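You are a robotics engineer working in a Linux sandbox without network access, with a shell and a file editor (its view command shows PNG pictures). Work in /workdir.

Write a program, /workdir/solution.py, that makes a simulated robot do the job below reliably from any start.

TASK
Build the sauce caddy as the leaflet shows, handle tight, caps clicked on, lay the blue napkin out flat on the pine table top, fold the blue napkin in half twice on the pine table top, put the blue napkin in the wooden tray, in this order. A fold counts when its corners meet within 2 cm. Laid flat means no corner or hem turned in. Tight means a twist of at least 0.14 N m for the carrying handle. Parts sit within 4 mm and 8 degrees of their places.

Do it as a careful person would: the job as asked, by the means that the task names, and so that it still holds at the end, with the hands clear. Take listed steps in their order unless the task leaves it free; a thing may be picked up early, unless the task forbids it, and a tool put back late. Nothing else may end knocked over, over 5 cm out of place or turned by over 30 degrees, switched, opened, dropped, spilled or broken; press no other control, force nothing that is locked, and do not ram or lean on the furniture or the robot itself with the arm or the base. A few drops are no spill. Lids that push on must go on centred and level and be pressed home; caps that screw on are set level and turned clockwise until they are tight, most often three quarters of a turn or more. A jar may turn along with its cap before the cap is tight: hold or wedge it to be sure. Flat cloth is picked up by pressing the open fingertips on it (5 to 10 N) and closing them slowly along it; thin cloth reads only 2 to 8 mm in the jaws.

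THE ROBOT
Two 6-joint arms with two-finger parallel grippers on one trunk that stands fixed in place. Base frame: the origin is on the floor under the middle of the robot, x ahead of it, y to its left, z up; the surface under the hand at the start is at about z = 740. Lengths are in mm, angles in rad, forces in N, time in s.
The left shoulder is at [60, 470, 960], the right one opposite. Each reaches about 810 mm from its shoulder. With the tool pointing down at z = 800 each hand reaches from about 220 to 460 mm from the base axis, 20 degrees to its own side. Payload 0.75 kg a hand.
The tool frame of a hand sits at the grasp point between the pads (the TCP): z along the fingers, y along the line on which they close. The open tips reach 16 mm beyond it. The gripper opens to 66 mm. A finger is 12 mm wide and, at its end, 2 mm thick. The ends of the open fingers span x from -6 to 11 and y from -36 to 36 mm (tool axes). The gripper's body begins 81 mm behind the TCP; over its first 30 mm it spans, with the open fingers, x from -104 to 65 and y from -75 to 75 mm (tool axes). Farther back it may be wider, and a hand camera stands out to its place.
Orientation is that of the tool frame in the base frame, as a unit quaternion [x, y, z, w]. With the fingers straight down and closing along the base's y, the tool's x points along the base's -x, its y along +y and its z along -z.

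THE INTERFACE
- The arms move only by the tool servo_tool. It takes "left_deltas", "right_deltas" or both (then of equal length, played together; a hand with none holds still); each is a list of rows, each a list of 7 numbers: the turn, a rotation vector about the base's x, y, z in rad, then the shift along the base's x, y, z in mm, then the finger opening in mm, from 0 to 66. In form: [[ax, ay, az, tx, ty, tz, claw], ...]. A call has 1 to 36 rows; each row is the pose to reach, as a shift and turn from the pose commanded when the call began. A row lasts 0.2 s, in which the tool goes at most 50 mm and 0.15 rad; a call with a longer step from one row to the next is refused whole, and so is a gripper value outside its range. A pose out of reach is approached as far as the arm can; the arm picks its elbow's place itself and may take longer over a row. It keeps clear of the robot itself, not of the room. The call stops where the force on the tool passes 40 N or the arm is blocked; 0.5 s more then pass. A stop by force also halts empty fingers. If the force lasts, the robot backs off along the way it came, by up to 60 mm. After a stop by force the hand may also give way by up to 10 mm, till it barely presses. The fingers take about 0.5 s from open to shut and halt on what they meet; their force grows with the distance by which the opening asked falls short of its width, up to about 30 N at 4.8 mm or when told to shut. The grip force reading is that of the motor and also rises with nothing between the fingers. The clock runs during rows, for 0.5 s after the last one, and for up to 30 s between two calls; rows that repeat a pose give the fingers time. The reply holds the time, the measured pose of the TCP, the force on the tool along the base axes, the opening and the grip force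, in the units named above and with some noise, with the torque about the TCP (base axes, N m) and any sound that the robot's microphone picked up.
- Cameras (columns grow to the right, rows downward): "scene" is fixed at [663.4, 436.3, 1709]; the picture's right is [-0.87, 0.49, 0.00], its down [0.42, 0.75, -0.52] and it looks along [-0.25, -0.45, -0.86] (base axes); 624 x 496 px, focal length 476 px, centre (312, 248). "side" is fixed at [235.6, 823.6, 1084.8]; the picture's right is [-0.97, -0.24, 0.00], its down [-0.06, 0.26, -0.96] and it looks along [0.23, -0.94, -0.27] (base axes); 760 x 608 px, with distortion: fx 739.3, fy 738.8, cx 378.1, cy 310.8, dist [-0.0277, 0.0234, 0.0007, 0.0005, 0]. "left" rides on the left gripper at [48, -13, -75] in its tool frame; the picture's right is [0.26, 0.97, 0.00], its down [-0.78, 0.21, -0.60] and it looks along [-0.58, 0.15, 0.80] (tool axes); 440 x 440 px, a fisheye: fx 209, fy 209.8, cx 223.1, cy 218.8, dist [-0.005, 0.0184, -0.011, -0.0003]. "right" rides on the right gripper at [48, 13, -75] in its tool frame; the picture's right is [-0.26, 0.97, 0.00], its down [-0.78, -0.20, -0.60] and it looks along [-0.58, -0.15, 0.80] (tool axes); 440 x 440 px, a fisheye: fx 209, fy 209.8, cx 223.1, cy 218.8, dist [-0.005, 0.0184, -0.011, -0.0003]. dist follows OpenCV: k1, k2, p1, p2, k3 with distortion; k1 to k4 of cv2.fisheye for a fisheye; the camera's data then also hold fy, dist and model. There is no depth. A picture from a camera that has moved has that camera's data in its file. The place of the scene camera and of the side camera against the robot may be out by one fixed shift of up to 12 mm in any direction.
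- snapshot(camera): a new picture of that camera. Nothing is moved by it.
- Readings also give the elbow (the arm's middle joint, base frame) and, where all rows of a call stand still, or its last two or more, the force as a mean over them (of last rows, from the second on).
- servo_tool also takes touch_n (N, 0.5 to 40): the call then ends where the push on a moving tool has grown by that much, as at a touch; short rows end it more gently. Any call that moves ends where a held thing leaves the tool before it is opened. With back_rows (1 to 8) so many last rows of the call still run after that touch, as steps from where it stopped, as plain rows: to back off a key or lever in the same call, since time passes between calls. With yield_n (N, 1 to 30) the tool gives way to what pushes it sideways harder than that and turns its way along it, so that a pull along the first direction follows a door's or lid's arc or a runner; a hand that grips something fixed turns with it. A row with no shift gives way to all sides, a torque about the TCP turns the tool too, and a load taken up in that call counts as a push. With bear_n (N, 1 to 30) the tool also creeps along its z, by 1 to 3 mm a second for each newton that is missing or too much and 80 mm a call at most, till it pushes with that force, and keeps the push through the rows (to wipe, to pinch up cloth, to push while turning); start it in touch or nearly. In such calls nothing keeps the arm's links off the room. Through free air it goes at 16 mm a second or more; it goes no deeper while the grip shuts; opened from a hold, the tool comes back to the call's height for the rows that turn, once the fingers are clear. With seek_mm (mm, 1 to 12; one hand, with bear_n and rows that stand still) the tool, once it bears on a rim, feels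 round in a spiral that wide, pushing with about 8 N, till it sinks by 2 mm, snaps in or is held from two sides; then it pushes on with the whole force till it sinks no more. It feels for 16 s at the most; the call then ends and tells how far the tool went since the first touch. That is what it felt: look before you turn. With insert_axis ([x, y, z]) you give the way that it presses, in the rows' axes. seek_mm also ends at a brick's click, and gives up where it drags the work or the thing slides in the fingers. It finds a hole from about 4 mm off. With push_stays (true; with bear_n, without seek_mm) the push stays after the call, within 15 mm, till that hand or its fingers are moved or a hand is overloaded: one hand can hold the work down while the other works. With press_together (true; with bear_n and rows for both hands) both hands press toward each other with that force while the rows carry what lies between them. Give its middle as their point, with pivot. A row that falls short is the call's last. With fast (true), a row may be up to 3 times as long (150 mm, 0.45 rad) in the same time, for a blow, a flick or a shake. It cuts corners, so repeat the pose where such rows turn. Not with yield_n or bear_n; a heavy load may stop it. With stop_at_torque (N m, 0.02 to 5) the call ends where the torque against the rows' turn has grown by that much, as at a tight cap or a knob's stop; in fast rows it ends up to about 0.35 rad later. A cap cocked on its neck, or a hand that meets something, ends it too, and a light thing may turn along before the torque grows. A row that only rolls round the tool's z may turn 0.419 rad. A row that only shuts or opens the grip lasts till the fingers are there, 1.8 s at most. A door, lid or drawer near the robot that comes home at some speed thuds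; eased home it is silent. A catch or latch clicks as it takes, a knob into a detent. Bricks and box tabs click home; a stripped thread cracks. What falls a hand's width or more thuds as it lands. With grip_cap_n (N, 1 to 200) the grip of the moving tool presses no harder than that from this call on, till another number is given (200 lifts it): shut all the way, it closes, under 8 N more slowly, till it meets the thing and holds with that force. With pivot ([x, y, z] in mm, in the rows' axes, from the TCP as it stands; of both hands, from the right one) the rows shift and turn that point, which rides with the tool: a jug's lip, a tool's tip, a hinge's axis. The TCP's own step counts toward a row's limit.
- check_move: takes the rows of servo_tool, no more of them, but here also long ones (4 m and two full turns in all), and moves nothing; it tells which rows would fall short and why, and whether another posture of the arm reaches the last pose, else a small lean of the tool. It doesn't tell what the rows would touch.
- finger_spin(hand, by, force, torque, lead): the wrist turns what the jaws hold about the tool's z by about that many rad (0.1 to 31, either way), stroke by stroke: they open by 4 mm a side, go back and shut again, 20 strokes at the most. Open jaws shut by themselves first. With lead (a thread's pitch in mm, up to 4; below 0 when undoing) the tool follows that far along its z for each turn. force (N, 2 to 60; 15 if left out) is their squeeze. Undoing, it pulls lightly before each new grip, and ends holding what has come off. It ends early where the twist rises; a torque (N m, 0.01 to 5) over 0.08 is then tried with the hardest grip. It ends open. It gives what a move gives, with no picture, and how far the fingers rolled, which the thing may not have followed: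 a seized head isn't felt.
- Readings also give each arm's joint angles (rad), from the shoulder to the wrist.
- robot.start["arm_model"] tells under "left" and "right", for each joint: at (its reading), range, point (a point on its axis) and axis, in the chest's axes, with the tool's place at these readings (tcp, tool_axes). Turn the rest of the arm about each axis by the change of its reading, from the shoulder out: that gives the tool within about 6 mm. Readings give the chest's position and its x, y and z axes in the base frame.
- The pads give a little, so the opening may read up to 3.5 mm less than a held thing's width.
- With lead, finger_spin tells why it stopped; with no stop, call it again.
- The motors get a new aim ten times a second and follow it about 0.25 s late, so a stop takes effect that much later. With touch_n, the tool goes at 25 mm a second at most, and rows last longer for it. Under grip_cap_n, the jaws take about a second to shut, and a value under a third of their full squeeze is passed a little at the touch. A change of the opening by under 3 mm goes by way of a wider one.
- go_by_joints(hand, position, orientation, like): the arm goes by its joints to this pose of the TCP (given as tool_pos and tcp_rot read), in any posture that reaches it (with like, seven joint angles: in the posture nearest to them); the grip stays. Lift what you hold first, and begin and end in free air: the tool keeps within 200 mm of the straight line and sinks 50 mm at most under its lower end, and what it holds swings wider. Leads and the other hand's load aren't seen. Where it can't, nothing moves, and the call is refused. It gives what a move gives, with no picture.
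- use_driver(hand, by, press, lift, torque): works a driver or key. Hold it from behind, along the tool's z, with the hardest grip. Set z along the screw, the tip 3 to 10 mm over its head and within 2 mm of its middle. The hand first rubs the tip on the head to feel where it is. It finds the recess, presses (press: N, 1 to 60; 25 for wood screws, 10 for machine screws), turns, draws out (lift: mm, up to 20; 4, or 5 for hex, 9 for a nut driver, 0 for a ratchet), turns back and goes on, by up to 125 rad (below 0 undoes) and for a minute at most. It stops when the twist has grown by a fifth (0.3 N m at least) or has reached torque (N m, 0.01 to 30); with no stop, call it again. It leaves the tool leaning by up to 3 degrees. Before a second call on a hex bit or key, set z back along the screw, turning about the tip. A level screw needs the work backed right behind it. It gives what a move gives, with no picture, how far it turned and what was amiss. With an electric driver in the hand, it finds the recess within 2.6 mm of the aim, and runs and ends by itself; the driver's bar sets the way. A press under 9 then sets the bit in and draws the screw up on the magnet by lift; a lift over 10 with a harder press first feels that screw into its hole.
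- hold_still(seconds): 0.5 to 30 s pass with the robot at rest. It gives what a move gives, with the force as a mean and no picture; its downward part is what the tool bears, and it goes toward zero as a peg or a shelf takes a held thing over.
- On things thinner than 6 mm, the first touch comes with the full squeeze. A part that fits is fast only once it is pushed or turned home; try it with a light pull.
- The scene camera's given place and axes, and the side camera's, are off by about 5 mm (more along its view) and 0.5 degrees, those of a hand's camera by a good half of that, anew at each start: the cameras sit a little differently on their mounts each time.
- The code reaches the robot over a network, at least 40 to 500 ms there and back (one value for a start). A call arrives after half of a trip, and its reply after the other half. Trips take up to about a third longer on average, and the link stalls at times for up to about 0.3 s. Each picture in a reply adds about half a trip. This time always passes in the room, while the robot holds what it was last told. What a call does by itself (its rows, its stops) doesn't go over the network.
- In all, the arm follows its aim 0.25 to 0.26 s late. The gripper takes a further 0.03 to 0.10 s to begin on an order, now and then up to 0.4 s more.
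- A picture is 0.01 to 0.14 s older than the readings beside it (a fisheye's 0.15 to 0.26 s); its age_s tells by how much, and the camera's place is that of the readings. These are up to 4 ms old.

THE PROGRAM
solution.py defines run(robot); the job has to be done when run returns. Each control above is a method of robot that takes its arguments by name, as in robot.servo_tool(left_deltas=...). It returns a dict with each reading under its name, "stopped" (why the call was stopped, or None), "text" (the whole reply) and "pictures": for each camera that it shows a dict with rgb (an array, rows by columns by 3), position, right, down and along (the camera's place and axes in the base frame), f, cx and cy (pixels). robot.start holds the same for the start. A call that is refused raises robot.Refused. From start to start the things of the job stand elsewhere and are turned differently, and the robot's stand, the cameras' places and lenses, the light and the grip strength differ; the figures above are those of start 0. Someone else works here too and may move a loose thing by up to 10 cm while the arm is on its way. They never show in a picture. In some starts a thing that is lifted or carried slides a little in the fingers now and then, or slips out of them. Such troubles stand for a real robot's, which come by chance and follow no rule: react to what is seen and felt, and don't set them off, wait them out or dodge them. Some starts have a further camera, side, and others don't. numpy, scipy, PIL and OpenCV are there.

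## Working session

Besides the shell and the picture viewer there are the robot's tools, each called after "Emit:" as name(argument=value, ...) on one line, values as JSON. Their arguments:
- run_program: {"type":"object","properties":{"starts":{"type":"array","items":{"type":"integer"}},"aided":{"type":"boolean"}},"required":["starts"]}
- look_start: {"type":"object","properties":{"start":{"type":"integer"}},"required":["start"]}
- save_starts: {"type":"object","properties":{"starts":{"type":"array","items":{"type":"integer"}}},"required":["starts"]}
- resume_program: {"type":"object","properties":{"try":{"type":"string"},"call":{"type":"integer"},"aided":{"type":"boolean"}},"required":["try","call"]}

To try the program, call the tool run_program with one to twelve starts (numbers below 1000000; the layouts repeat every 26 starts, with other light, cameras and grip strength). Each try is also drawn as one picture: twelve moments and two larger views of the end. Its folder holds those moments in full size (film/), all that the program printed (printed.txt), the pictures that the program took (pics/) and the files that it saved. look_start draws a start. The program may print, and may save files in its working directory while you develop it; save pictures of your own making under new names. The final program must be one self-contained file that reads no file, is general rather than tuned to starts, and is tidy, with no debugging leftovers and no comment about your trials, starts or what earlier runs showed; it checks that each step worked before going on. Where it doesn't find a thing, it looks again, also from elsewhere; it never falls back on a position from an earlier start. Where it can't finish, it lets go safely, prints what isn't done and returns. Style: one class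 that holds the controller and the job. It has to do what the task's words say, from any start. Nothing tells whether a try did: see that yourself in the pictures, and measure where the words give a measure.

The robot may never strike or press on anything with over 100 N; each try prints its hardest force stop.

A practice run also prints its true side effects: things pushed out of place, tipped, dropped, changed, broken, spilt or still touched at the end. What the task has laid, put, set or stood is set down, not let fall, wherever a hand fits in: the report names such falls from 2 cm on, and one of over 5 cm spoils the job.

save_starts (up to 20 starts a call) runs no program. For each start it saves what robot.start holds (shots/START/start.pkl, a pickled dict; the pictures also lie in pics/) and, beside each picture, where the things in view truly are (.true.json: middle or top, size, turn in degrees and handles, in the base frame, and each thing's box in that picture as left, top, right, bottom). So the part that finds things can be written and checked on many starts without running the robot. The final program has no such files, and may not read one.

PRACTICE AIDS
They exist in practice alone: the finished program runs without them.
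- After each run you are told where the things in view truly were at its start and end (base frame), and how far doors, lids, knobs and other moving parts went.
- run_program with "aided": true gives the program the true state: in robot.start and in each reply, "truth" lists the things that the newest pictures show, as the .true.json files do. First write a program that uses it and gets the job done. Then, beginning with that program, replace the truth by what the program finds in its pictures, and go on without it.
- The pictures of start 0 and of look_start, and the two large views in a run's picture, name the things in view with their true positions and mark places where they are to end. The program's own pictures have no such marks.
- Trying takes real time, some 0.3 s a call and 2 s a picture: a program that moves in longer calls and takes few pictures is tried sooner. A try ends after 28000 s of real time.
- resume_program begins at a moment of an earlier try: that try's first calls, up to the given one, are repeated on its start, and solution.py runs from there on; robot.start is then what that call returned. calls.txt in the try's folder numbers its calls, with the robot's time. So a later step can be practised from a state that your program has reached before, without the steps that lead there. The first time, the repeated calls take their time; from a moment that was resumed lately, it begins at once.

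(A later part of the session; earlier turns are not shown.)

View /workdir/v/a.png

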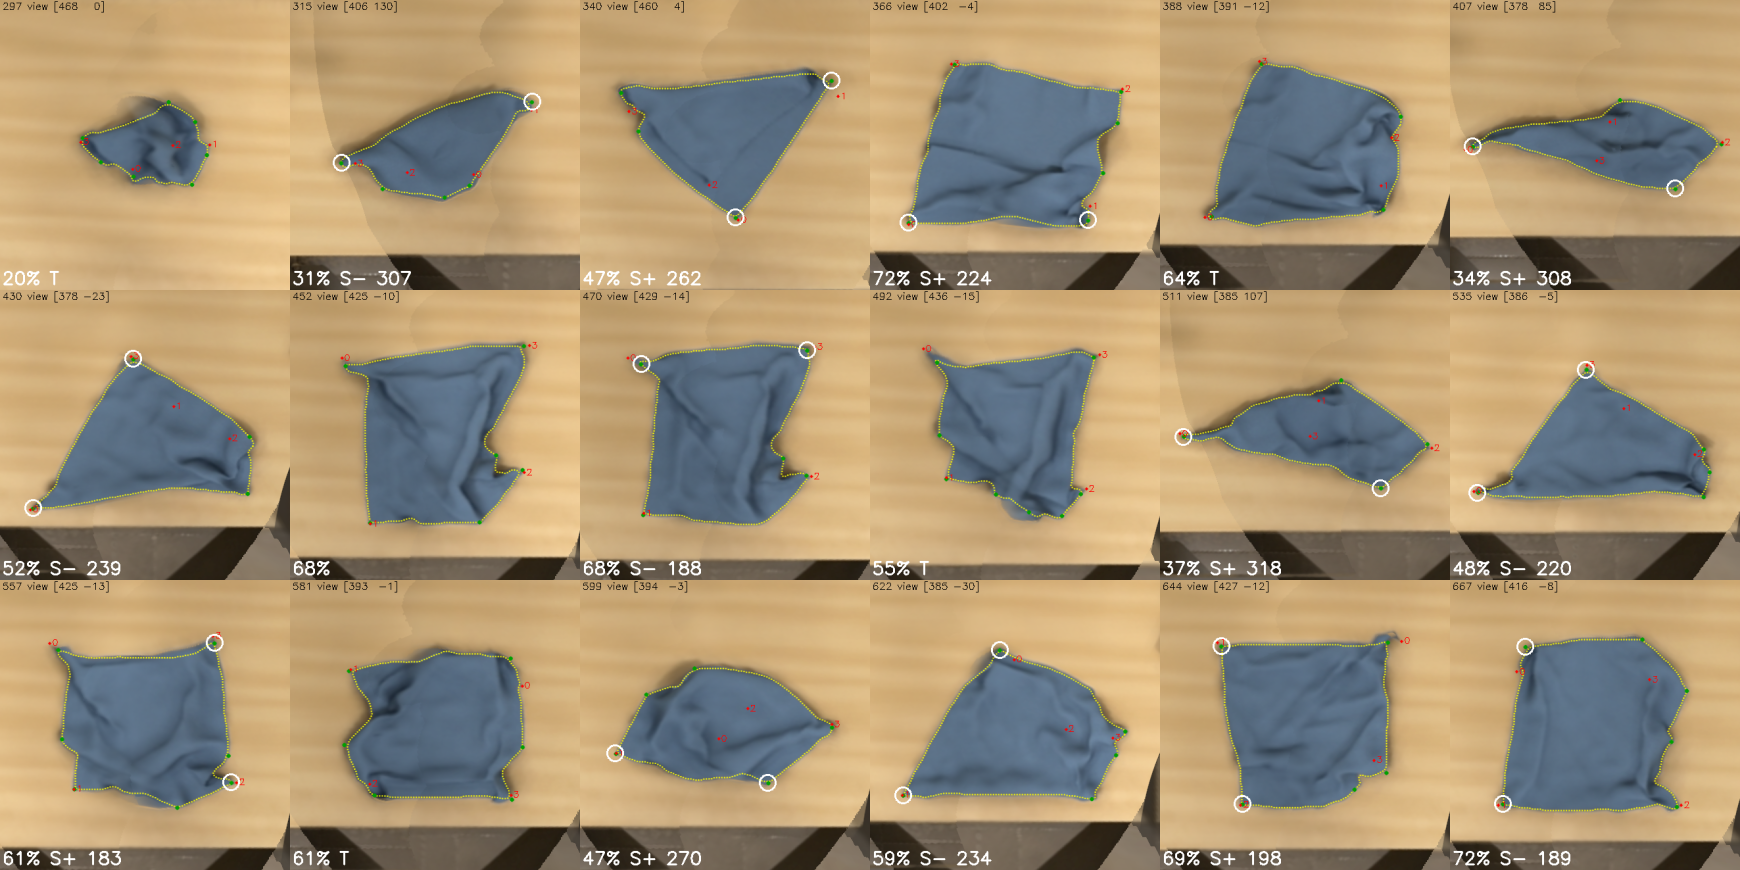

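```bash
cd /workdir; wc -l src/*; cat src/85_napkin.py
```

```text
   192 src/10_geometry.py
   391 src/20_vision.py
   131 src/25_cloth.py
    76 src/30_room.py
   152 src/50_motion.py
   287 src/60_seeing.py
   144 src/70_planning.py
   361 src/80_caddy.py
   443 src/85_napkin.py
     3 src/99_run.py
  2180 total

    # ------------------------------------------------------------ handling cloth

    def fingertips(self, hand):
        pos, rot = self.tool(hand)
        return pos + rot @ FINGERTIP

    def upright(self, hand):
        """The tool's rotation, were it to point straight down."""
        return pointing(bearing(self.tool(hand)[1][:, 1]) - np.pi / 2)

    def leaning(self, hand, point, rot):
        """The tool's pose with its fingertips at a point, leaning out as far as reach demands."""
        axis = unit(np.cross(point - SHOULDER[hand], UP))
        for lean in np.arange(0, 1.65, .04):
            leant = turn(axis * lean) @ rot
            pose = point - leant @ FINGERTIP, leant
            q = self.joints_for(hand, pose)
            if q[1] < JOINT_HIGH[1] - .01 and q[2] > JOINT_LOW[2] + .15:
                break
        return pose

    def lead(self, ways, speed=.6, rest=1):
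        """Leads fingertips along ways of (point, rotation); tells whether all got there with cloth."""
        tracks = {}
        for hand, way in ways.items():
            start = (self.fingertips(hand), self.tool(hand)[1])
            tracks[hand] = self.line(hand, [self.leaning(hand, *pose) for a, b in zip([start, *way], way)
                                            for pose in between(a, b, 3)])
        if self.apart(tracks) > 0:
            self.follow(tracks, speed, rest)
        return self.holds(ways) and all(norm(self.fingertips(hand) - way[-1][0]) < 35
                                        for hand, way in ways.items())

    def lift(self, hands, height, speed=.6):
        return self.lead({hand: [(self.fingertips(hand) + UP * height, self.tool(hand)[1])]
                          for hand in hands}, speed)

    def holds(self, hands):
        return all(self.gap(hand) > .7 and self.arms[hand].gap == 0 for hand in hands)

    def look_past_arms(self, name):
        """A view in which the arms and the caddy are masked."""
        view = self.isolate(self.look(name), self.things['table'])
        for hand in set(HANDS) - {name}:
            centres, radii = self.arm_spheres(hand, [self.joints(hand)])
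            sizes = (radii + 12) * view.focal[0] / norm(centres[0] - view.pos)
            for pixel, size in zip(np.clip(project(view, centres[0]), -2000, 2000), sizes):
                for mask in (view.free, view.real):
                    cv2.circle(mask, pixel.astype(int).tolist(), int(size) + 1, 0, -1)
        return view

    def view_napkin(self):
        """The napkin's outline, as the fixed camera and both hands see it from above."""
        for _ in range(4):
            poses, near = {}, self.napkin
            for hand in HANDS:
                place = np.array([np.clip(near[0], 340, 400), near[1] + 230 * SIDE[hand], TABLE + 240])
                poses[hand] = self.leaning(hand, place, pointing(-1.4 * SIDE[hand], .55))
                self.arms[hand].gap = OPEN
            self.swing_to(poses, rest=2)
            views = [self.look_past_arms(name) for name in ('scene', *HANDS)]
            outline = cloth_outline(views, at_height(near, TABLE + 2), 300, 450, 2)
            self.recheck(views, self.things['tray'])
            self.draw('view', views, outline)
            if outline is None:
                views = self.overview() + self.sweep()
                outline = cloth_outline(views, self.things['table'].pos + UP * 2, 350, 700, 5)
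            if outline is not None:
                self.napkin = outline.mean(0)
                if norm(self.napkin - near) < 130 and len(views) == 3:
                    return outline
        raise RuntimeError('the napkin is not to be found')

    def pinch_options(self, hand, spot, turning):
        """Costs and poses for setting the fingertips on a spot and turning afterward, the best first."""
        if distance_to(self.things['tray'], spot.pos) < spot.width / 2 + 12:
            return []
        poses, penalties = [], []
        for step, tilt in product(range(24), (0, .15, .3, .5, .7, .9, -.15, -.3, -.5, -.7, -.9)):
            heading = bearing(spot.along) + step * np.pi / 12
            pos, rot = pinch_pose(spot.pos, pointing(heading, tilt))
            poses.append((pos, rot))
            penalties.append(spot.strict * abs(wrap(step * np.pi / 12, np.pi)) + 1.5 * abs(tilt)
                             + 5 * ramp(abs(self.joints_for(hand, (pos, rot))[5]), 1.6, 2.6)
                             + 9 * ramp(abs(wrap(heading + turning + .8 * SIDE[hand])), 2, 2.5)
                             + 5 * ramp(pos[0] - rot[0, 2] * HAND_LENGTH, 260, 220))
        cost = self.awkwardness(hand, poses, OPEN, HOVER) + penalties
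        return [(cost[i], poses[i]) for i in np.argsort(cost)[:25] if np.isfinite(cost[i])]

    def pinch_poses(self, spots):
        """The cost of getting at these spots, one for each hand named, and the poses for it."""
        best, turning = (np.inf, None), 0.
        if len(spots) == 2 and spots['left'].width > 1:
            turning = np.pi / 2 - bearing(spots['left'].pos - spots['right'].pos)
        for choice in product(*[self.pinch_options(hand, spot, turning) for hand, spot in spots.items()]):
            cost, poses = sum(c[0] for c in choice), dict(zip(spots, (c[1] for c in choice)))
            if cost < best[0]:
                room = self.apart({hand: [self.joints_for(hand, pose)] for hand, pose in poses.items()})
                cost += 3 * np.exp(-room / 25) if room > 20 else np.inf
            if cost < best[0]:
                best = (cost, poses)
        return best

    def share_out(self, *spots):
        """The cost of getting at one spot or two, and which hand is to take which."""
        choices = [dict(zip(hands, spots)) for hands in permutations(HANDS)]
        costs = [self.pinch_poses(choice)[0] for choice in choices]
        return min(costs), choices[np.argmin(costs)]

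    def hover(self, spots):
        """Brings the hands to just above their spots; tells whether they can get there."""
        _, poses = self.pinch_poses(spots)
        if poses is None:
            return False
        for hand in set(HANDS) - set(spots):
            self.park(hand)
        for hand, spot in spots.items():
            self.arms[hand].gap = spot.width
            spot.rot = turn(np.cross(unit(spot.anchor), UP) * spot.dip) @ poses[hand][1]
        self.swing_to({hand: self.overhead(hand, pose, TABLE + 130) for hand, pose in poses.items()})
        self.follow({hand: self.line(hand, [raised(pose, 45)]) for hand, pose in poses.items()}, .6, rest=2)
        return all(norm(self.tool(hand)[0] - raised(pose, 45)[0]) < 25 for hand, pose in poses.items())

    def rub(self, spots, gap, force):
        """Presses the fingertips on the cloth, level, and shuts or opens them along it."""
        bearing_down = dict(bear_n=force, insert_axis=[0, 0, -1])
        for hand, spot in spots.items():
            self.settle(hand, raised(pinch_pose(spot.pos, spot.rot), 8), 2.)
        self.stay(spots, 6, **bearing_down)
        for _ in range(2):
            closing = {hand: self.tool(hand)[1][:, 1] for hand in spots}
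            self.send({hand: [(np.zeros(3), turn(np.cross(UP, y) * (y[2] - spots[hand].rot[2, 1])))] * 3
                       for hand, y in closing.items()}, **bearing_down)
        self.slide_fingers(spots, gap, {hand: spot.anchor for hand, spot in spots.items()}, **bearing_down)

    def pinch(self, spots):
        """Pinches the cloth up from just above; tells whether all the hands hold it."""
        self.rub(spots, 0., 5)
        return self.lift(spots, 15, .3)

    def stroke(self, *spots):
        _, spots = self.share_out(*spots)
        if self.hover(spots):
            self.rub(spots, OPEN, 4)
            self.hang('stroked')
        self.lift(spots, 80)

    def release(self, hands, anchors=None):
        self.slide_fingers(hands, 30., anchors)
        self.lift(hands, 100, .4)

    def give_up_hold(self):
        """Lowers whatever cloth a hand still holds onto the table, and lets go of it."""
        holding = [hand for hand in HANDS if self.holds([hand])]
        if len(holding) == 1 and self.fingertips(*holding)[2] > TABLE + 110:
            self.trail(*holding)
        if holding:
            self.lead({hand: [(at_height(self.fingertips(hand), TABLE + 15), self.tool(hand)[1])]
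                       for hand in holding})
            self.slide_fingers(holding, 40.)
        for hand in HANDS:
            if self.fingertips(hand)[2] < TABLE + 80:
                self.lift([hand], 100)

    # ------------------------------------------------------------ laying the napkin flat

    def choose_bench(self):
        """The middle of a free patch of table, within reach of both hands, to spread the napkin on."""
        table, tray, leaflet = (self.things[name] for name in ('table', 'tray', 'leaflet'))
        places = grid((420, 0, TABLE), 30, 300, 5)
        patches = places[:, None] + grid(np.zeros(3), NAPKIN / 2, NAPKIN / 2, 30)
        room = np.minimum(room_among([table, leaflet], patches) - 20, room_among([leaflet, tray], patches) - 35)
        wish = (400, min(0, table.pos[1] + 130), TABLE)
        return places[(norm(places - wish) - 10 * np.minimum(room.min(1), 0)).argmin()]

    def trail(self, hand):
        """Lets the cloth hang from one hand, and draws it out along the table."""
        def way(*stations):
            return {hand: [(np.array([390, first + (last - first) * share, TABLE + z]), pointing(-1.3 * SIDE[hand]))
                           for share, z in stations]}

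        first = np.clip(self.bench[1] + (-170 if hand == 'left' else 230), -200, 200)
        last = np.clip(first + 410 * SIDE[hand], self.bench[1] - 140, self.things['caddy'].pos[1] - 210)
        return (self.lift([hand], 150, 1.) and self.lead(way((0, 400)), 1., rest=4)
                and self.lead(way((.4, 290), (.95, 30), (1, 8))))

    def hang_out(self):
        """Raises the cloth with both hands and brings them side by side, leaning apart as need be."""
        chord = self.fingertips('left') - self.fingertips('right')
        start = (self.fingertips('right') + chord / 2, rot_z(bearing(chord) - np.pi / 2))
        end, ways = (self.bench + UP * 335, np.eye(3)), {}
        for lean in (.2, .4, .6, .8):
            holds = {hand: (np.array([0, SIDE[hand] * norm(chord) / 2, 0]),
                            rot_x(-lean * SIDE[hand]) @ start[1].T @ self.upright(hand)) for hand in HANDS}
            if self.apart({hand: [self.joints_for(hand, self.leaning(hand, *compose(raised(end, -300), hold)))]
                           for hand, hold in holds.items()}) > 25:
                break
        for hand, hold in holds.items():
            now = compose(invert(start), (self.fingertips(hand), self.tool(hand)[1]))
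            ways[hand] = list(map(compose, between(start, end, 4), between(now, hold, 4)))
        return self.lead(ways) and {hand: hold[1] for hand, hold in holds.items()}

    def spread(self, sense):
        """Lets the cloth hang taut between both hands; lays it out toward the robot, or away at -1."""
        def span():
            return norm(self.fingertips('left') - self.fingertips('right'))

        def ways(*stations):
            return {hand: [(np.array([x, self.bench[1] + SIDE[hand] * span() / 2, TABLE + z]), rot)
                           for x, z in stations] for hand, rot in rots.items()}

        rots = self.lift(HANDS, 120) and self.hang_out()
        if not rots:
            return False
        for hand in HANDS * 2:
            before = span()
            self.stay([hand], 14, bear_n=3, insert_axis=[0, SIDE[hand], 0])
            if span() < before + 12 or not self.holds(HANDS):
                break
        self.hang('taut')
        depth = np.interp(span(), (180, 255, 350), (310, 275, 210))
        first, last = np.clip(self.bench[0] + sense * 210, 220, 610), self.bench[0] - sense * 118
        return (self.lead(ways((first, depth + 30)), rest=4)
                and self.lead(ways(*[(first + (last - first) * share, z) for share, z in
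                                     ((.03, depth), (.32, depth - 35), (.94, 20), (1, 6))])))

    def take_by_hem(self, outline, crease, depth, least, flip):
        """Spreads the cloth by the ends of what looks most like a hem; tells whether that was done."""
        for pair in likely_hems(outline, crease)[:4]:
            cost, spots = self.share_out(*[corner_spot(corner, depth) for corner in pair.ends])
            self.say('PAIR', round(pair.score, 2), [c.pos[:2].round().tolist() for c in pair.ends], cost)
            if pair.score > least and cost < 16:
                chord = spots['left'].pos - spots['right'].pos
                beyond = (outline.mean(0) - spots['right'].pos) @ np.cross(chord, UP) > 0
                return self.hover(spots) and self.pinch(spots) and self.spread(1 if beyond != flip else -1)
        return None

    def take_by_tip(self, outline, depth):
        """Trails the cloth by a corner that sticks far out."""
        corners = sorted(corners_of(outline), key=lambda c: 30 * c.angle - norm(c.pos - outline.mean(0)))
        middle = Record(pos=outline.mean(0), inward=FAR)
        for corner in [*corners, middle]:
            cost, spots = self.share_out(corner_spot(corner, depth))
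            if cost < 7:
                return self.hover(spots) and self.pinch(spots) and self.trail(*spots)
        raise RuntimeError('no hand can get at the napkin')

    def smooth(self, corners):
        """Stretches the napkin along both diagonals and strokes its corners out."""
        for ends in (corners[::2], corners[1::2]):
            self.stroke(*[stroke_spot(end, unit(end - corners.mean(0)), .7) for end in ends])

    def lay_flat(self):
        """Takes the napkin up and lays it out anew until it lies flat; gives its corners."""
        crease, before, depth, near_misses = None, 0., 26, 0
        for attempt in range(18):
            outline = self.view_napkin()
            self.bench = self.choose_bench()
            limit, flip = 60, False
            self.say('FLAW', flaw(outline, FLAT, FLAT), sides_of(quadrangle(outline)).round())
            while flaw(outline, FLAT, FLAT) < limit and norm((self.napkin - self.bench) * (1.7, 1, 0)) < 60:
                limit = min(flaw(outline, FLAT, FLAT) - 4, 30)
                self.smooth(quadrangle(outline))
                outline = self.view_napkin()
                self.say('FLAW', flaw(outline, FLAT, FLAT), sides_of(quadrangle(outline)).round())
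                if flaw(outline, FLAT, FLAT) < 13:
                    return quadrangle(outline)
            if limit < 60:
                near_misses += 1
                flip = near_misses % 2 == 0
            share = area(outline) / NAPKIN ** 2
            stuck = crease is not None and share < min(.62, 1.08 * before)
            done = None if stuck else self.take_by_hem(outline, crease, depth, .3 if attempt else 1.5, flip)
            crease = self.fingertips('left')[0] if done else None
            if done is None:
                done = self.take_by_tip(outline, depth)
            if done:
                self.napkin = self.bench
                self.release([hand for hand in HANDS if self.holds([hand])])
            self.give_up_hold()
            before, depth = share, 26 if done else 26 + (depth - 16) % 30
        raise RuntimeError('the napkin would not lie flat')

    # ------------------------------------------------------------ folding and putting away

    def measure_corner(self, views, corner):
        return self.measure(views, corner, [0, 0, .04, 15, 15, 0], reaches=(22, 14, 8, 5))

    def take_hem(self, corners, lip, offset):
        """Pinches up a lip of the hem, with each hand at an offset from its corner."""
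        spots = {hand: hem_spot(corner, lip, offset) for hand, corner in corners.items()}
        if not self.hover(spots):
            return False
        for hand, corner in corners.items():
            if self.measure_corner([self.look_past_arms(hand)], corner) < .1:
                return False
            spots[hand].pos = hem_spot(corner, lip, offset).pos
        return self.pinch(spots)

    def fold(self, corners, toward, flanks, lip, offset, short):
        """Lays one hem on the other, setting it down short by as much as it will then roll out."""
        def ways(*stations):
            return {hand: [(start + (inside(targets[hand], lip + short, offset) - start) * share + UP * z,
                            rots[hand]) for share, z in stations] for hand, start in starts.items()}

        targets = {hand: corner_of(corners, toward, flank) for hand, flank in flanks.items()}
        if not self.take_hem({hand: corner_of(corners, -toward, flank) for hand, flank in flanks.items()},
                             lip, offset):
            return False
        self.hang('held')
        starts = {hand: at_height(self.fingertips(hand), TABLE) for hand in flanks}
        rots = {hand: self.tool(hand)[1] for hand in flanks}
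        if not self.lead(ways((.2, 50), (.4, 88), (.55, 100), (.7, 90)), .4, rest=2):
            return False
        views = [self.look_past_arms(name) for name in ('scene', *flanks)]
        for target in targets.values():
            self.measure_corner(views, target)
        if not (self.lead(ways((.87, 58), (.98, 28), (1, 12)), .35) and self.lead(ways((1, 12)), .3)):
            return False
        self.hang('down')
        self.release(flanks, {hand: -target.rot[:, 0] for hand, target in targets.items()})
        self.hang('off')
        for offset in (35,) if len(flanks) == 2 else (110, 35):
            self.stroke(*[stroke_spot(inside(target, 24, offset), target.rot[:, 0])
                          for target in targets.values()])
        self.stroke(*[stroke_spot(inside(target, 8, 0), target.rot @ rot_z(target.side * .8)[:, 0])
                      for target in targets.values()])
        self.napkin = corners.mean(0) + toward * NAPKIN / 4
        return True

    def draw_into_tray(self, corners):
        """Takes the folded napkin by its back and draws it, low, over the tray's rim."""
        hand, tray, back = 'right', self.things['tray'], corner_of(corners, -LEFT, -FAR)
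        self.find_tray()
        if not self.take_hem({hand: back}, 40, HALVED / 2):
            return False
        self.hang('held')
        start, rot = at_height(self.fingertips(hand), TABLE), back.rot.T @ self.upright(hand)
        entry = least_turned(tray.rot, rot_z(bearing(tray.pos - start)))
        rim = tray.pos - entry[:, 0] * 70
        curve = CubicHermiteSpline((0, 1), (start, rim), norm(rim - start) * np.array([back.rot, entry]) @ FAR)
        way = [(curve(t) + UP * 45, rot_z(bearing(curve(t, 1))) @ rot) for t in np.linspace(0, 1, 9)[1:]]
        if not self.lead({hand: way}, .4):
            return False
        self.hang('rim')
        way = [(tray.pos + entry @ (x, 0, z), entry @ rot) for x, z in ((0, 45), (26, 30), (32, 14))]
        if not self.lead({hand: way}, .3):
            return False
        self.release([hand], {hand: -entry[:, 0]})
        self.hang('laid')
        self.stroke(stroke_spot(tray.pos + entry @ (-16, back.side * 20, 0), -entry[:, 0]))
        self.napkin = tray.pos
        return True

    def find_tray(self):
        """Measures the tray anew; gives the views of it."""
        tray = self.things['tray']
        for _ in range(3):
            if tray.pos is None:
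                self.locate(tray)
            close = self.look_at(tray.pos, grid(tray.pos + UP * 270, 120, 120, 60))
            views = [self.look_past_arms('scene')] + close
            if self.recheck(views, tray):
                return views
            tray.pos = None
        raise RuntimeError('the tray is not to be found')

    def fold_across(self, corners):
        """Folds the far hem onto the near one, with both hands."""
        self.fold(corners, -FAR, {'left': LEFT, 'right': -LEFT}, 26, 40, 14)

    def fold_along(self, corners):
        """Folds the right end onto the left one."""
        self.fold(corners, LEFT, {'right' if self.napkin[1] < 60 else 'left': -FAR}, 32, 50, 12)

    def view_in_tray(self):
        """The napkin's outline if it lies wholly in the tray, else None."""
        view, tray = self.find_tray()[-1], self.things['tray']
        outline = cloth_outline([view], tray.pos + UP * 10, 250, 250, 2)
        self.draw('tray', [view], outline)
        if outline is None or abs((outline - tray.pos) @ tray.rot).max() > BOX['tray'][0] - 4:
            return None
        return outline

    def put_napkin_away(self):
        """Goes from step to step as each is seen to have worked, and back if the napkin is upset."""
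        steps = [(self.fold_across, FLAT), (self.fold_along, HALVED), (self.draw_into_tray, HALVED)]
        self.heap = np.zeros((0, 3))
        for _ in range(5):
            self.steps_done = 1
            corners, size = self.lay_flat(), (FLAT, FLAT)
            self.steps_done = 2
            for _ in range(8):
                step, length = steps[self.steps_done - 2]
                self.say('STEP', step.__name__)
                step(corners)
                self.give_up_hold()
                stowed = self.view_in_tray() if step == self.draw_into_tray else None
                outline = self.view_napkin() if stowed is None else stowed
                corners = quadrangle(outline)
                self.say('FLAW', flaw(outline, HALVED, length), sides_of(corners).round())
                if flaw(outline, HALVED, length) < 40 and (step != self.draw_into_tray or stowed is not None):
                    self.steps_done, size = self.steps_done + 1, (HALVED, length)
                elif flaw(outline, *size) > 13:
                    break
                if self.steps_done == len(STEPS):
                    return
        raise RuntimeError('the napkin would not stay neatly folded')

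    # ------------------------------------------------------------ the job

    def free_hands(self):
        """Sets down whatever the hands hold, and takes them out of the way."""
        for hand, arm in self.arms.items():
            if arm.load is not None and arm.load.kind == 'caddy':
                self.lower(hand, at_height(arm.load.pos, TABLE))
                self.let_go(hand)
            elif arm.load is not None:
                spots = self.free_spots(arm.load)
                self.set_down(hand, spots[(norm(spots - arm.load.pos) + norm(spots - SHOULDER[hand]).clip(450)).argmin()])
        self.give_up_hold()
        for hand in HANDS:
            self.park(hand)

    def attempt(self, step, *arguments):
        """Tells whether a step could be done; if not, says why and frees the hands."""
        try:
            step(*arguments)
            return True
        except (RuntimeError, self.robot.Refused) as trouble:
            print(f'Trouble: {trouble}.')
        if step != self.free_hands:
            self.attempt(self.free_hands)
        return False

    def run(self):
        if self.attempt(self.survey) and self.attempt(self.build_caddy):
            self.say('BUILT')
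            self.steps_done = 1
            for step in (self.free_hands, self.put_napkin_away, self.free_hands):
                self.attempt(step)
        print('Not done: ' + '; '.join(STEPS[self.steps_done:]) if STEPS[self.steps_done:] else 'All done.')
```

```bash
cd /workdir; cat src/25_cloth.py src/50_motion.py
```

```text
# ---------------------------------------------------------------- the napkin's shape

def cloth_at(views, points):
    """Which points look like cloth in all the views that can tell."""
    cloth = bare = 0
    for view in views:
        pixels = project(view, points)
        weight = sample(view.real, pixels) * view.focal[0] / norm(points - view.pos)
        cloth += weight * sample(view.maps['cloth'], pixels)
        bare += weight * sample(view.maps['bare'], pixels)
    return cloth > len(views) * bare + .1


def cloth_outline(views, centre, half_x, half_y, step):
    """The largest patch of cloth on a level, as points 1 mm apart that run anticlockwise."""
    points = grid(centre, half_x, half_y, step).reshape(-1, int(2 * half_x / step) + 1, 3)
    mask = cv2.morphologyEx(cloth_at(views, points).astype(np.uint8), cv2.MORPH_OPEN, np.ones((3, 3)))
    contours, _ = cv2.findContours(mask, cv2.RETR_EXTERNAL, cv2.CHAIN_APPROX_NONE)
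    contour = max(contours, key=cv2.contourArea, default=None)
    if contour is None or cv2.contourArea(contour) * step ** 2 < 600:
        return None
    edge = gaussian_filter1d(points[contour[::-1, 0, 1], contour[::-1, 0, 0]], 1, axis=0, mode='wrap')
    run = np.cumsum(norm(edge - np.roll(edge, 1, 0)))
    return np.transpose([np.interp(np.arange(run[-1]), run, axis, period=run[-1]) for axis in edge.T])


def area(outline):
    return np.cross(outline, np.roll(outline, -1, 0))[:, 2].sum() / 2


def edge_line(run):
    """A point on the straight line through a run of points, and its direction along the run."""
    dx, dy, x, y = cv2.fitLine(run[:, :2].astype(np.float32), cv2.DIST_HUBER, 0, .01, .01).ravel()
    direction = np.array([dx, dy, 0.])
    return np.array([x, y, run[0, 2]]), direction * np.sign((run[-1] - run[0]) @ direction)


def crossing(line, other):
    return line[0] + line[1] * (np.cross(other[0] - line[0], other[1])[2]
                                / (np.cross(line[1], other[1])[2] + 1e-9))


def corners_of(outline):
    """The outline's salient corners, anticlockwise."""
    ahead, behind = np.roll(outline, -24, 0) - outline, np.roll(outline, 24, 0) - outline
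    angles = (bearing(behind.T) - bearing(ahead.T)) % (2 * np.pi)
    corners = []
    for index in np.flatnonzero((angles < 2.6) & (angles == minimum_filter1d(angles, 41, mode='wrap'))):
        first, second = [edge_line(outline[(index + sign * np.arange(8, 45)) % len(outline)])
                         for sign in (1, -1)]
        pos = crossing(first, second)
        blunt = norm(outline[index] - pos)
        angle = (bearing(second[1]) - bearing(first[1])) % (2 * np.pi)
        corners.append(Record(index=index, pos=pos if blunt < 7 else outline[index], angle=angle,
                              inward=rot_z(angle / 2) @ first[1], blunt=blunt))
    return corners


def quadrangle(outline):
    """Where the four straight sides that fit an outline meet, anticlockwise."""
    box = cv2.boxPoints(cv2.minAreaRect(outline[:, :2].astype(np.float32)))
    ends = sorted(norm(outline[:, :2] - corner).argmin() for corner in box)
    sides = [edge_line(outline[np.linspace(a, b, 60)[6:-6].astype(int) % len(outline)])
             for a, b in zip(ends, [*ends[1:], ends[0] + len(outline)])]
    return np.array([crossing(sides[k - 1], sides[k]) for k in range(4)])


def corner_of(corners, hem, flank):
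    """The corner between the sides that face these two ways; its frame's x points out over the hem."""
    facings = unit(np.cross(np.roll(corners, -1, 0) - corners, UP))
    k = (facings @ hem).argmax()
    side = int(np.cross(hem, flank)[2])
    return Record(name='corner', kind='corner', colour='cloth', side=side,
                  pos=corners[(k + (side > 0)) % 4], rot=rot_z(bearing(facings[k])))


def inside(corner, from_hem, from_flank):
    return at_height(corner.pos - corner.rot @ (from_hem, corner.side * from_flank, 0), TABLE)


def sides_of(corners):
    return norm(np.roll(corners, -1, 0) - corners)


def flaw(outline, width, length):
    """By how much an outline misses a rectangle of this size: in a side, a diagonal or a corner."""
    corners = quadrangle(outline)
    diagonals = norm(corners[:2] - corners[2:])
    return max(*abs(np.sort(sides_of(corners)) - (width, width, length, length)),
               abs(diagonals[0] - diagonals[1]) / 2, *norm(outline[:, None] - corners).min(0))


def likely_hems(outline, crease):
    """Pairs of corners with a long, straight edge between them, the most like a hem first.

    Edges along the crease, the line by which the cloth was last held, count for less.
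    """
    pairs = []
    for a, b in permutations(corners_of(outline), 2):
        length = norm(b.pos - a.pos)
        run = np.roll(outline, -a.index, 0)[:(b.index - a.index) % len(outline)]
        bulge = (run - a.pos) @ np.cross(unit(b.pos - a.pos), UP)
        score = min(length, 290) / 100 - max(length - 315, 0) / 15 - bulge.max() / 30 + bulge.min() / 80
        for corner in (a, b):
            score -= max(corner.angle - 1.6, .3 * (1.4 - corner.angle), 0) + min(corner.blunt, 10) / 30
        if crease is not None and max(abs(a.pos[0] - crease), abs(b.pos[0] - crease)) < 60:
            score -= 2
        if length > 165 and score > 0:
            pairs.append(Record(score=score, ends=(a, b)))
    return sorted(pairs, key=lambda pair: -pair.score)


def corner_spot(corner, depth):
    """Where and how to pinch up a ridge just inside a corner."""
    return Record(pos=corner.pos + corner.inward * depth, along=corner.inward, width=48., strict=1.5,
                  anchor=np.zeros(3), dip=0.)


def hem_spot(corner, lip, offset):
    """Where and how to pin the cloth with one finger and sweep a lip of the hem up against it."""
    width = lip + 12
    return Record(pos=inside(corner, lip - width / 2, offset), along=corner.rot[:, 1], width=width,
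                  strict=9, anchor=-corner.rot[:, 0], dip=.03)


def stroke_spot(edge, outward, pull=0.):
    """Where and how to pin the cloth with one finger and stroke it out to its edge with the other."""
    return Record(pos=edge - outward * (66 + 28 * pull), along=np.cross(UP, outward), width=1., strict=9,
                  anchor=-outward * (1 + pull), dip=-.08)

class Job:
    """Controls the robot and does the job. A step that can't be done raises RuntimeError."""

    def __init__(self, robot):
        self.robot = robot
        self.reading = dict(robot.start)
        self.snaps = self.steps_done = 0
        self.things = {}
        self.heap = np.zeros((0, 3))
        self.bench = self.napkin = None
        self.cameras = {}
        self.arms = {}
        for name, picture in robot.start['pictures'].items():
            camera = self.cameras[name] = Record(pine=None, mount=self.camera_pose(picture))
            if name in HANDS:
                camera.mount = compose(invert(self.read_pose(name)), camera.mount)
                camera.error = unknown([.006] * 3 + [3, 3, 6])
                self.arms[name] = Record(
                    error=unknown([.025, .02, .02, .06, .04, .05, 5, 5, 5]), gap=OPEN, load=None,
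                    play=np.radians([.08, .5, .4, .15, .25, .1]), slack=np.zeros(6))
            else:
                camera.error = unknown([.009] * 3 + [8, 8, 12])

    # ------------------------------------------------------------ moving

    def call(self, control, **arguments):
        reply = getattr(self.robot, control)(**arguments)
        self.reading.update(reply)
        self.snaps += any(line.startswith('heard') and 'snap' in line for line in reply['text'].split('\n'))
        self.follow_up()
        return reply

    def read_pose(self, hand):
        return (np.array(self.reading[hand + '_tool_pos'], float),
                Rotation.from_quat(self.reading[hand + '_tcp_rot']).as_matrix())

    def gap(self, hand):
        return self.reading[hand + '_finger_gap']

    def joints(self, hand):
        return inverse(hand, *self.read_pose(hand), self.reading[hand + '_joint angles'][4])

    def joints_for(self, hand, pose, roll=0.):
        error = self.arms[hand].error.value
        return inverse(hand, pose[0] - error[6:], pose[1], roll) - error[:6]

    def tool(self, hand, joints=None):
        """Where the tool truly is, now or at these joint readings."""
        error = self.arms[hand].error.value
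        pos, rot = forward(hand, (self.joints(hand) if joints is None else joints) + error[:6])
        return pos + error[6:], rot

    def send(self, steps, **options):
        """Plays (shift, turn) steps, counted from the present command, in calls of legal size."""
        still = (np.zeros(3), np.eye(3))
        rows = {hand: [still] for hand in steps}
        for row in zip(*steps.values()):
            count = 1 + int(max(max(norm(pos - done[-1][0]) / 49.5,
                                    norm(turn_vector(rot @ done[-1][1].T)) / .148)
                                for (pos, rot), done in zip(row, rows.values())))
            for step, done in zip(row, rows.values()):
                done += between(done[-1], step, count)
        for first in range(0, max(map(len, rows.values())) - 1, 36):
            reply = self.call('servo_tool', **options, **{
                hand + '_deltas': [np.r_[turn_vector(rot @ done[first][1].T), pos - done[first][0],
                                         self.arms[hand].gap].tolist()
                                   for pos, rot in done[first + 1:first + 37]]
                for hand, done in rows.items()})
            if reply['stopped'] or 'out of reach' in reply['text']:
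                return {**reply, 'stopped': reply['stopped'] or 'out of reach'}
        return reply

    def stay(self, hands, rows, **options):
        return self.send({hand: [(np.zeros(3), np.eye(3))] * rows for hand in hands}, **options)

    def grip(self, hand, gap, **options):
        self.arms[hand].gap = gap
        return self.stay([hand], 4, **options)

    def slide_fingers(self, hands, gap, anchors=None, **options):
        """Opens or shuts the fingers slowly; the finger that lies toward a hand's anchor stays put."""
        for _ in range(4):
            count = int(max(abs(gap - self.gap(hand)) for hand in hands) / 4) + 2
            rows = {}
            for hand in hands:
                gaps = np.clip([*np.linspace(self.gap(hand), gap, count)[1:], gap, gap], 0, OPEN)
                shifts = np.outer((self.gap(hand) - gaps) / 2, anchors[hand] if anchors else np.zeros(3))
                rows[hand + '_deltas'] = np.c_[0 * shifts, shifts, gaps].tolist()
                self.arms[hand].gap = gap
            reply = self.call('servo_tool', **rows, **options)
            if not reply['stopped'] and all(abs(self.gap(hand) - gap) < 10 for hand in hands):
                break

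    def follow(self, tracks, speed=1., rest=0, **options):
        """Moves along tracks of joint angles, leading each joint by the lag its friction causes."""
        poses = [[forward(hand, q) for q in track] for hand, track in tracks.items()]
        lengths = np.max([[max(norm(b[0] - a[0]) / 36, norm(turn_vector(b[1] @ a[1].T)) / .11)
                           for a, b in zip(way, way[1:])] for way in poses], 0)
        marks = np.r_[0, np.cumsum(lengths + 1e-6)]
        time = np.linspace(0, 1, int(marks[-1] / speed) + 3)[1:]
        eased = marks[-1] * (time - .1 * np.sin(2 * np.pi * time) - .025 * np.sin(4 * np.pi * time))
        steps, before = {}, {}
        for hand, track in tracks.items():
            arm, start = self.arms[hand], self.read_pose(hand)
            before[hand], last, steps[hand] = arm.slack, track[0], []
            for q in np.transpose([np.interp(eased, marks, joint) for joint in np.transpose(track)]):
                arm.slack = np.clip(arm.slack + (q - last) / .0015, -1, 1)
                pos, rot = forward(hand, q + (arm.slack - before[hand]) * arm.play)
                steps[hand].append((pos - start[0], rot @ start[1].T))
                last = q
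            steps[hand] += steps[hand][-1:] * rest
        reply = self.send(steps, **options)
        if not (reply['stopped'] or options) and marks[-1] < 5:
            for hand, track in tracks.items():
                arm = self.arms[hand]
                reversal = (arm.slack - before[hand]) * (abs(track[-1] - track[0]) > .02)
                short = np.clip(track[-1] - self.joints(hand), -.012, .012)
                arm.play = np.clip(arm.play + .07 * reversal * short, 0, .022)
        return reply

    def line(self, hand, poses, start=None):
        """The track that leads straight from pose to pose."""
        track = [self.joints(hand) if start is None else start]
        for a, b in zip([self.tool(hand, track[0]), *poses], poses):
            for pose in between(a, b, 12):
                track.append(self.joints_for(hand, pose, track[-1][3]))
        return track

    def swing(self, hand, pose):
        """The track on which all joints turn evenly to a pose."""
        return list(np.linspace(self.joints(hand), self.joints_for(hand, pose), 25))

    def move(self, hand, *poses, **options):
        return self.follow({hand: self.line(hand, poses)}, **options)

    def settle(self, hand, pose, tolerance=1.5, tries=4):
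        """Moves to a pose, and on until the soft arm has really got there."""
        for _ in range(tries):
            pos, rot = self.tool(hand)
            if (norm((pose[0] - pos) * (1, 1, .4)) < tolerance
                    and norm(turn_vector(pose[1] @ rot.T)) < .015 * tolerance):
                return True
            if self.move(hand, pose, speed=.5, rest=1)['stopped']:
                break
        return False

    def empty_hands(self):
        return [hand for hand in HANDS if self.arms[hand].gap > 0]

    def rest_pose(self, hand):
        return np.array([290., 600. * SIDE[hand], 1060.]), pointing(.3 * SIDE[hand])
```

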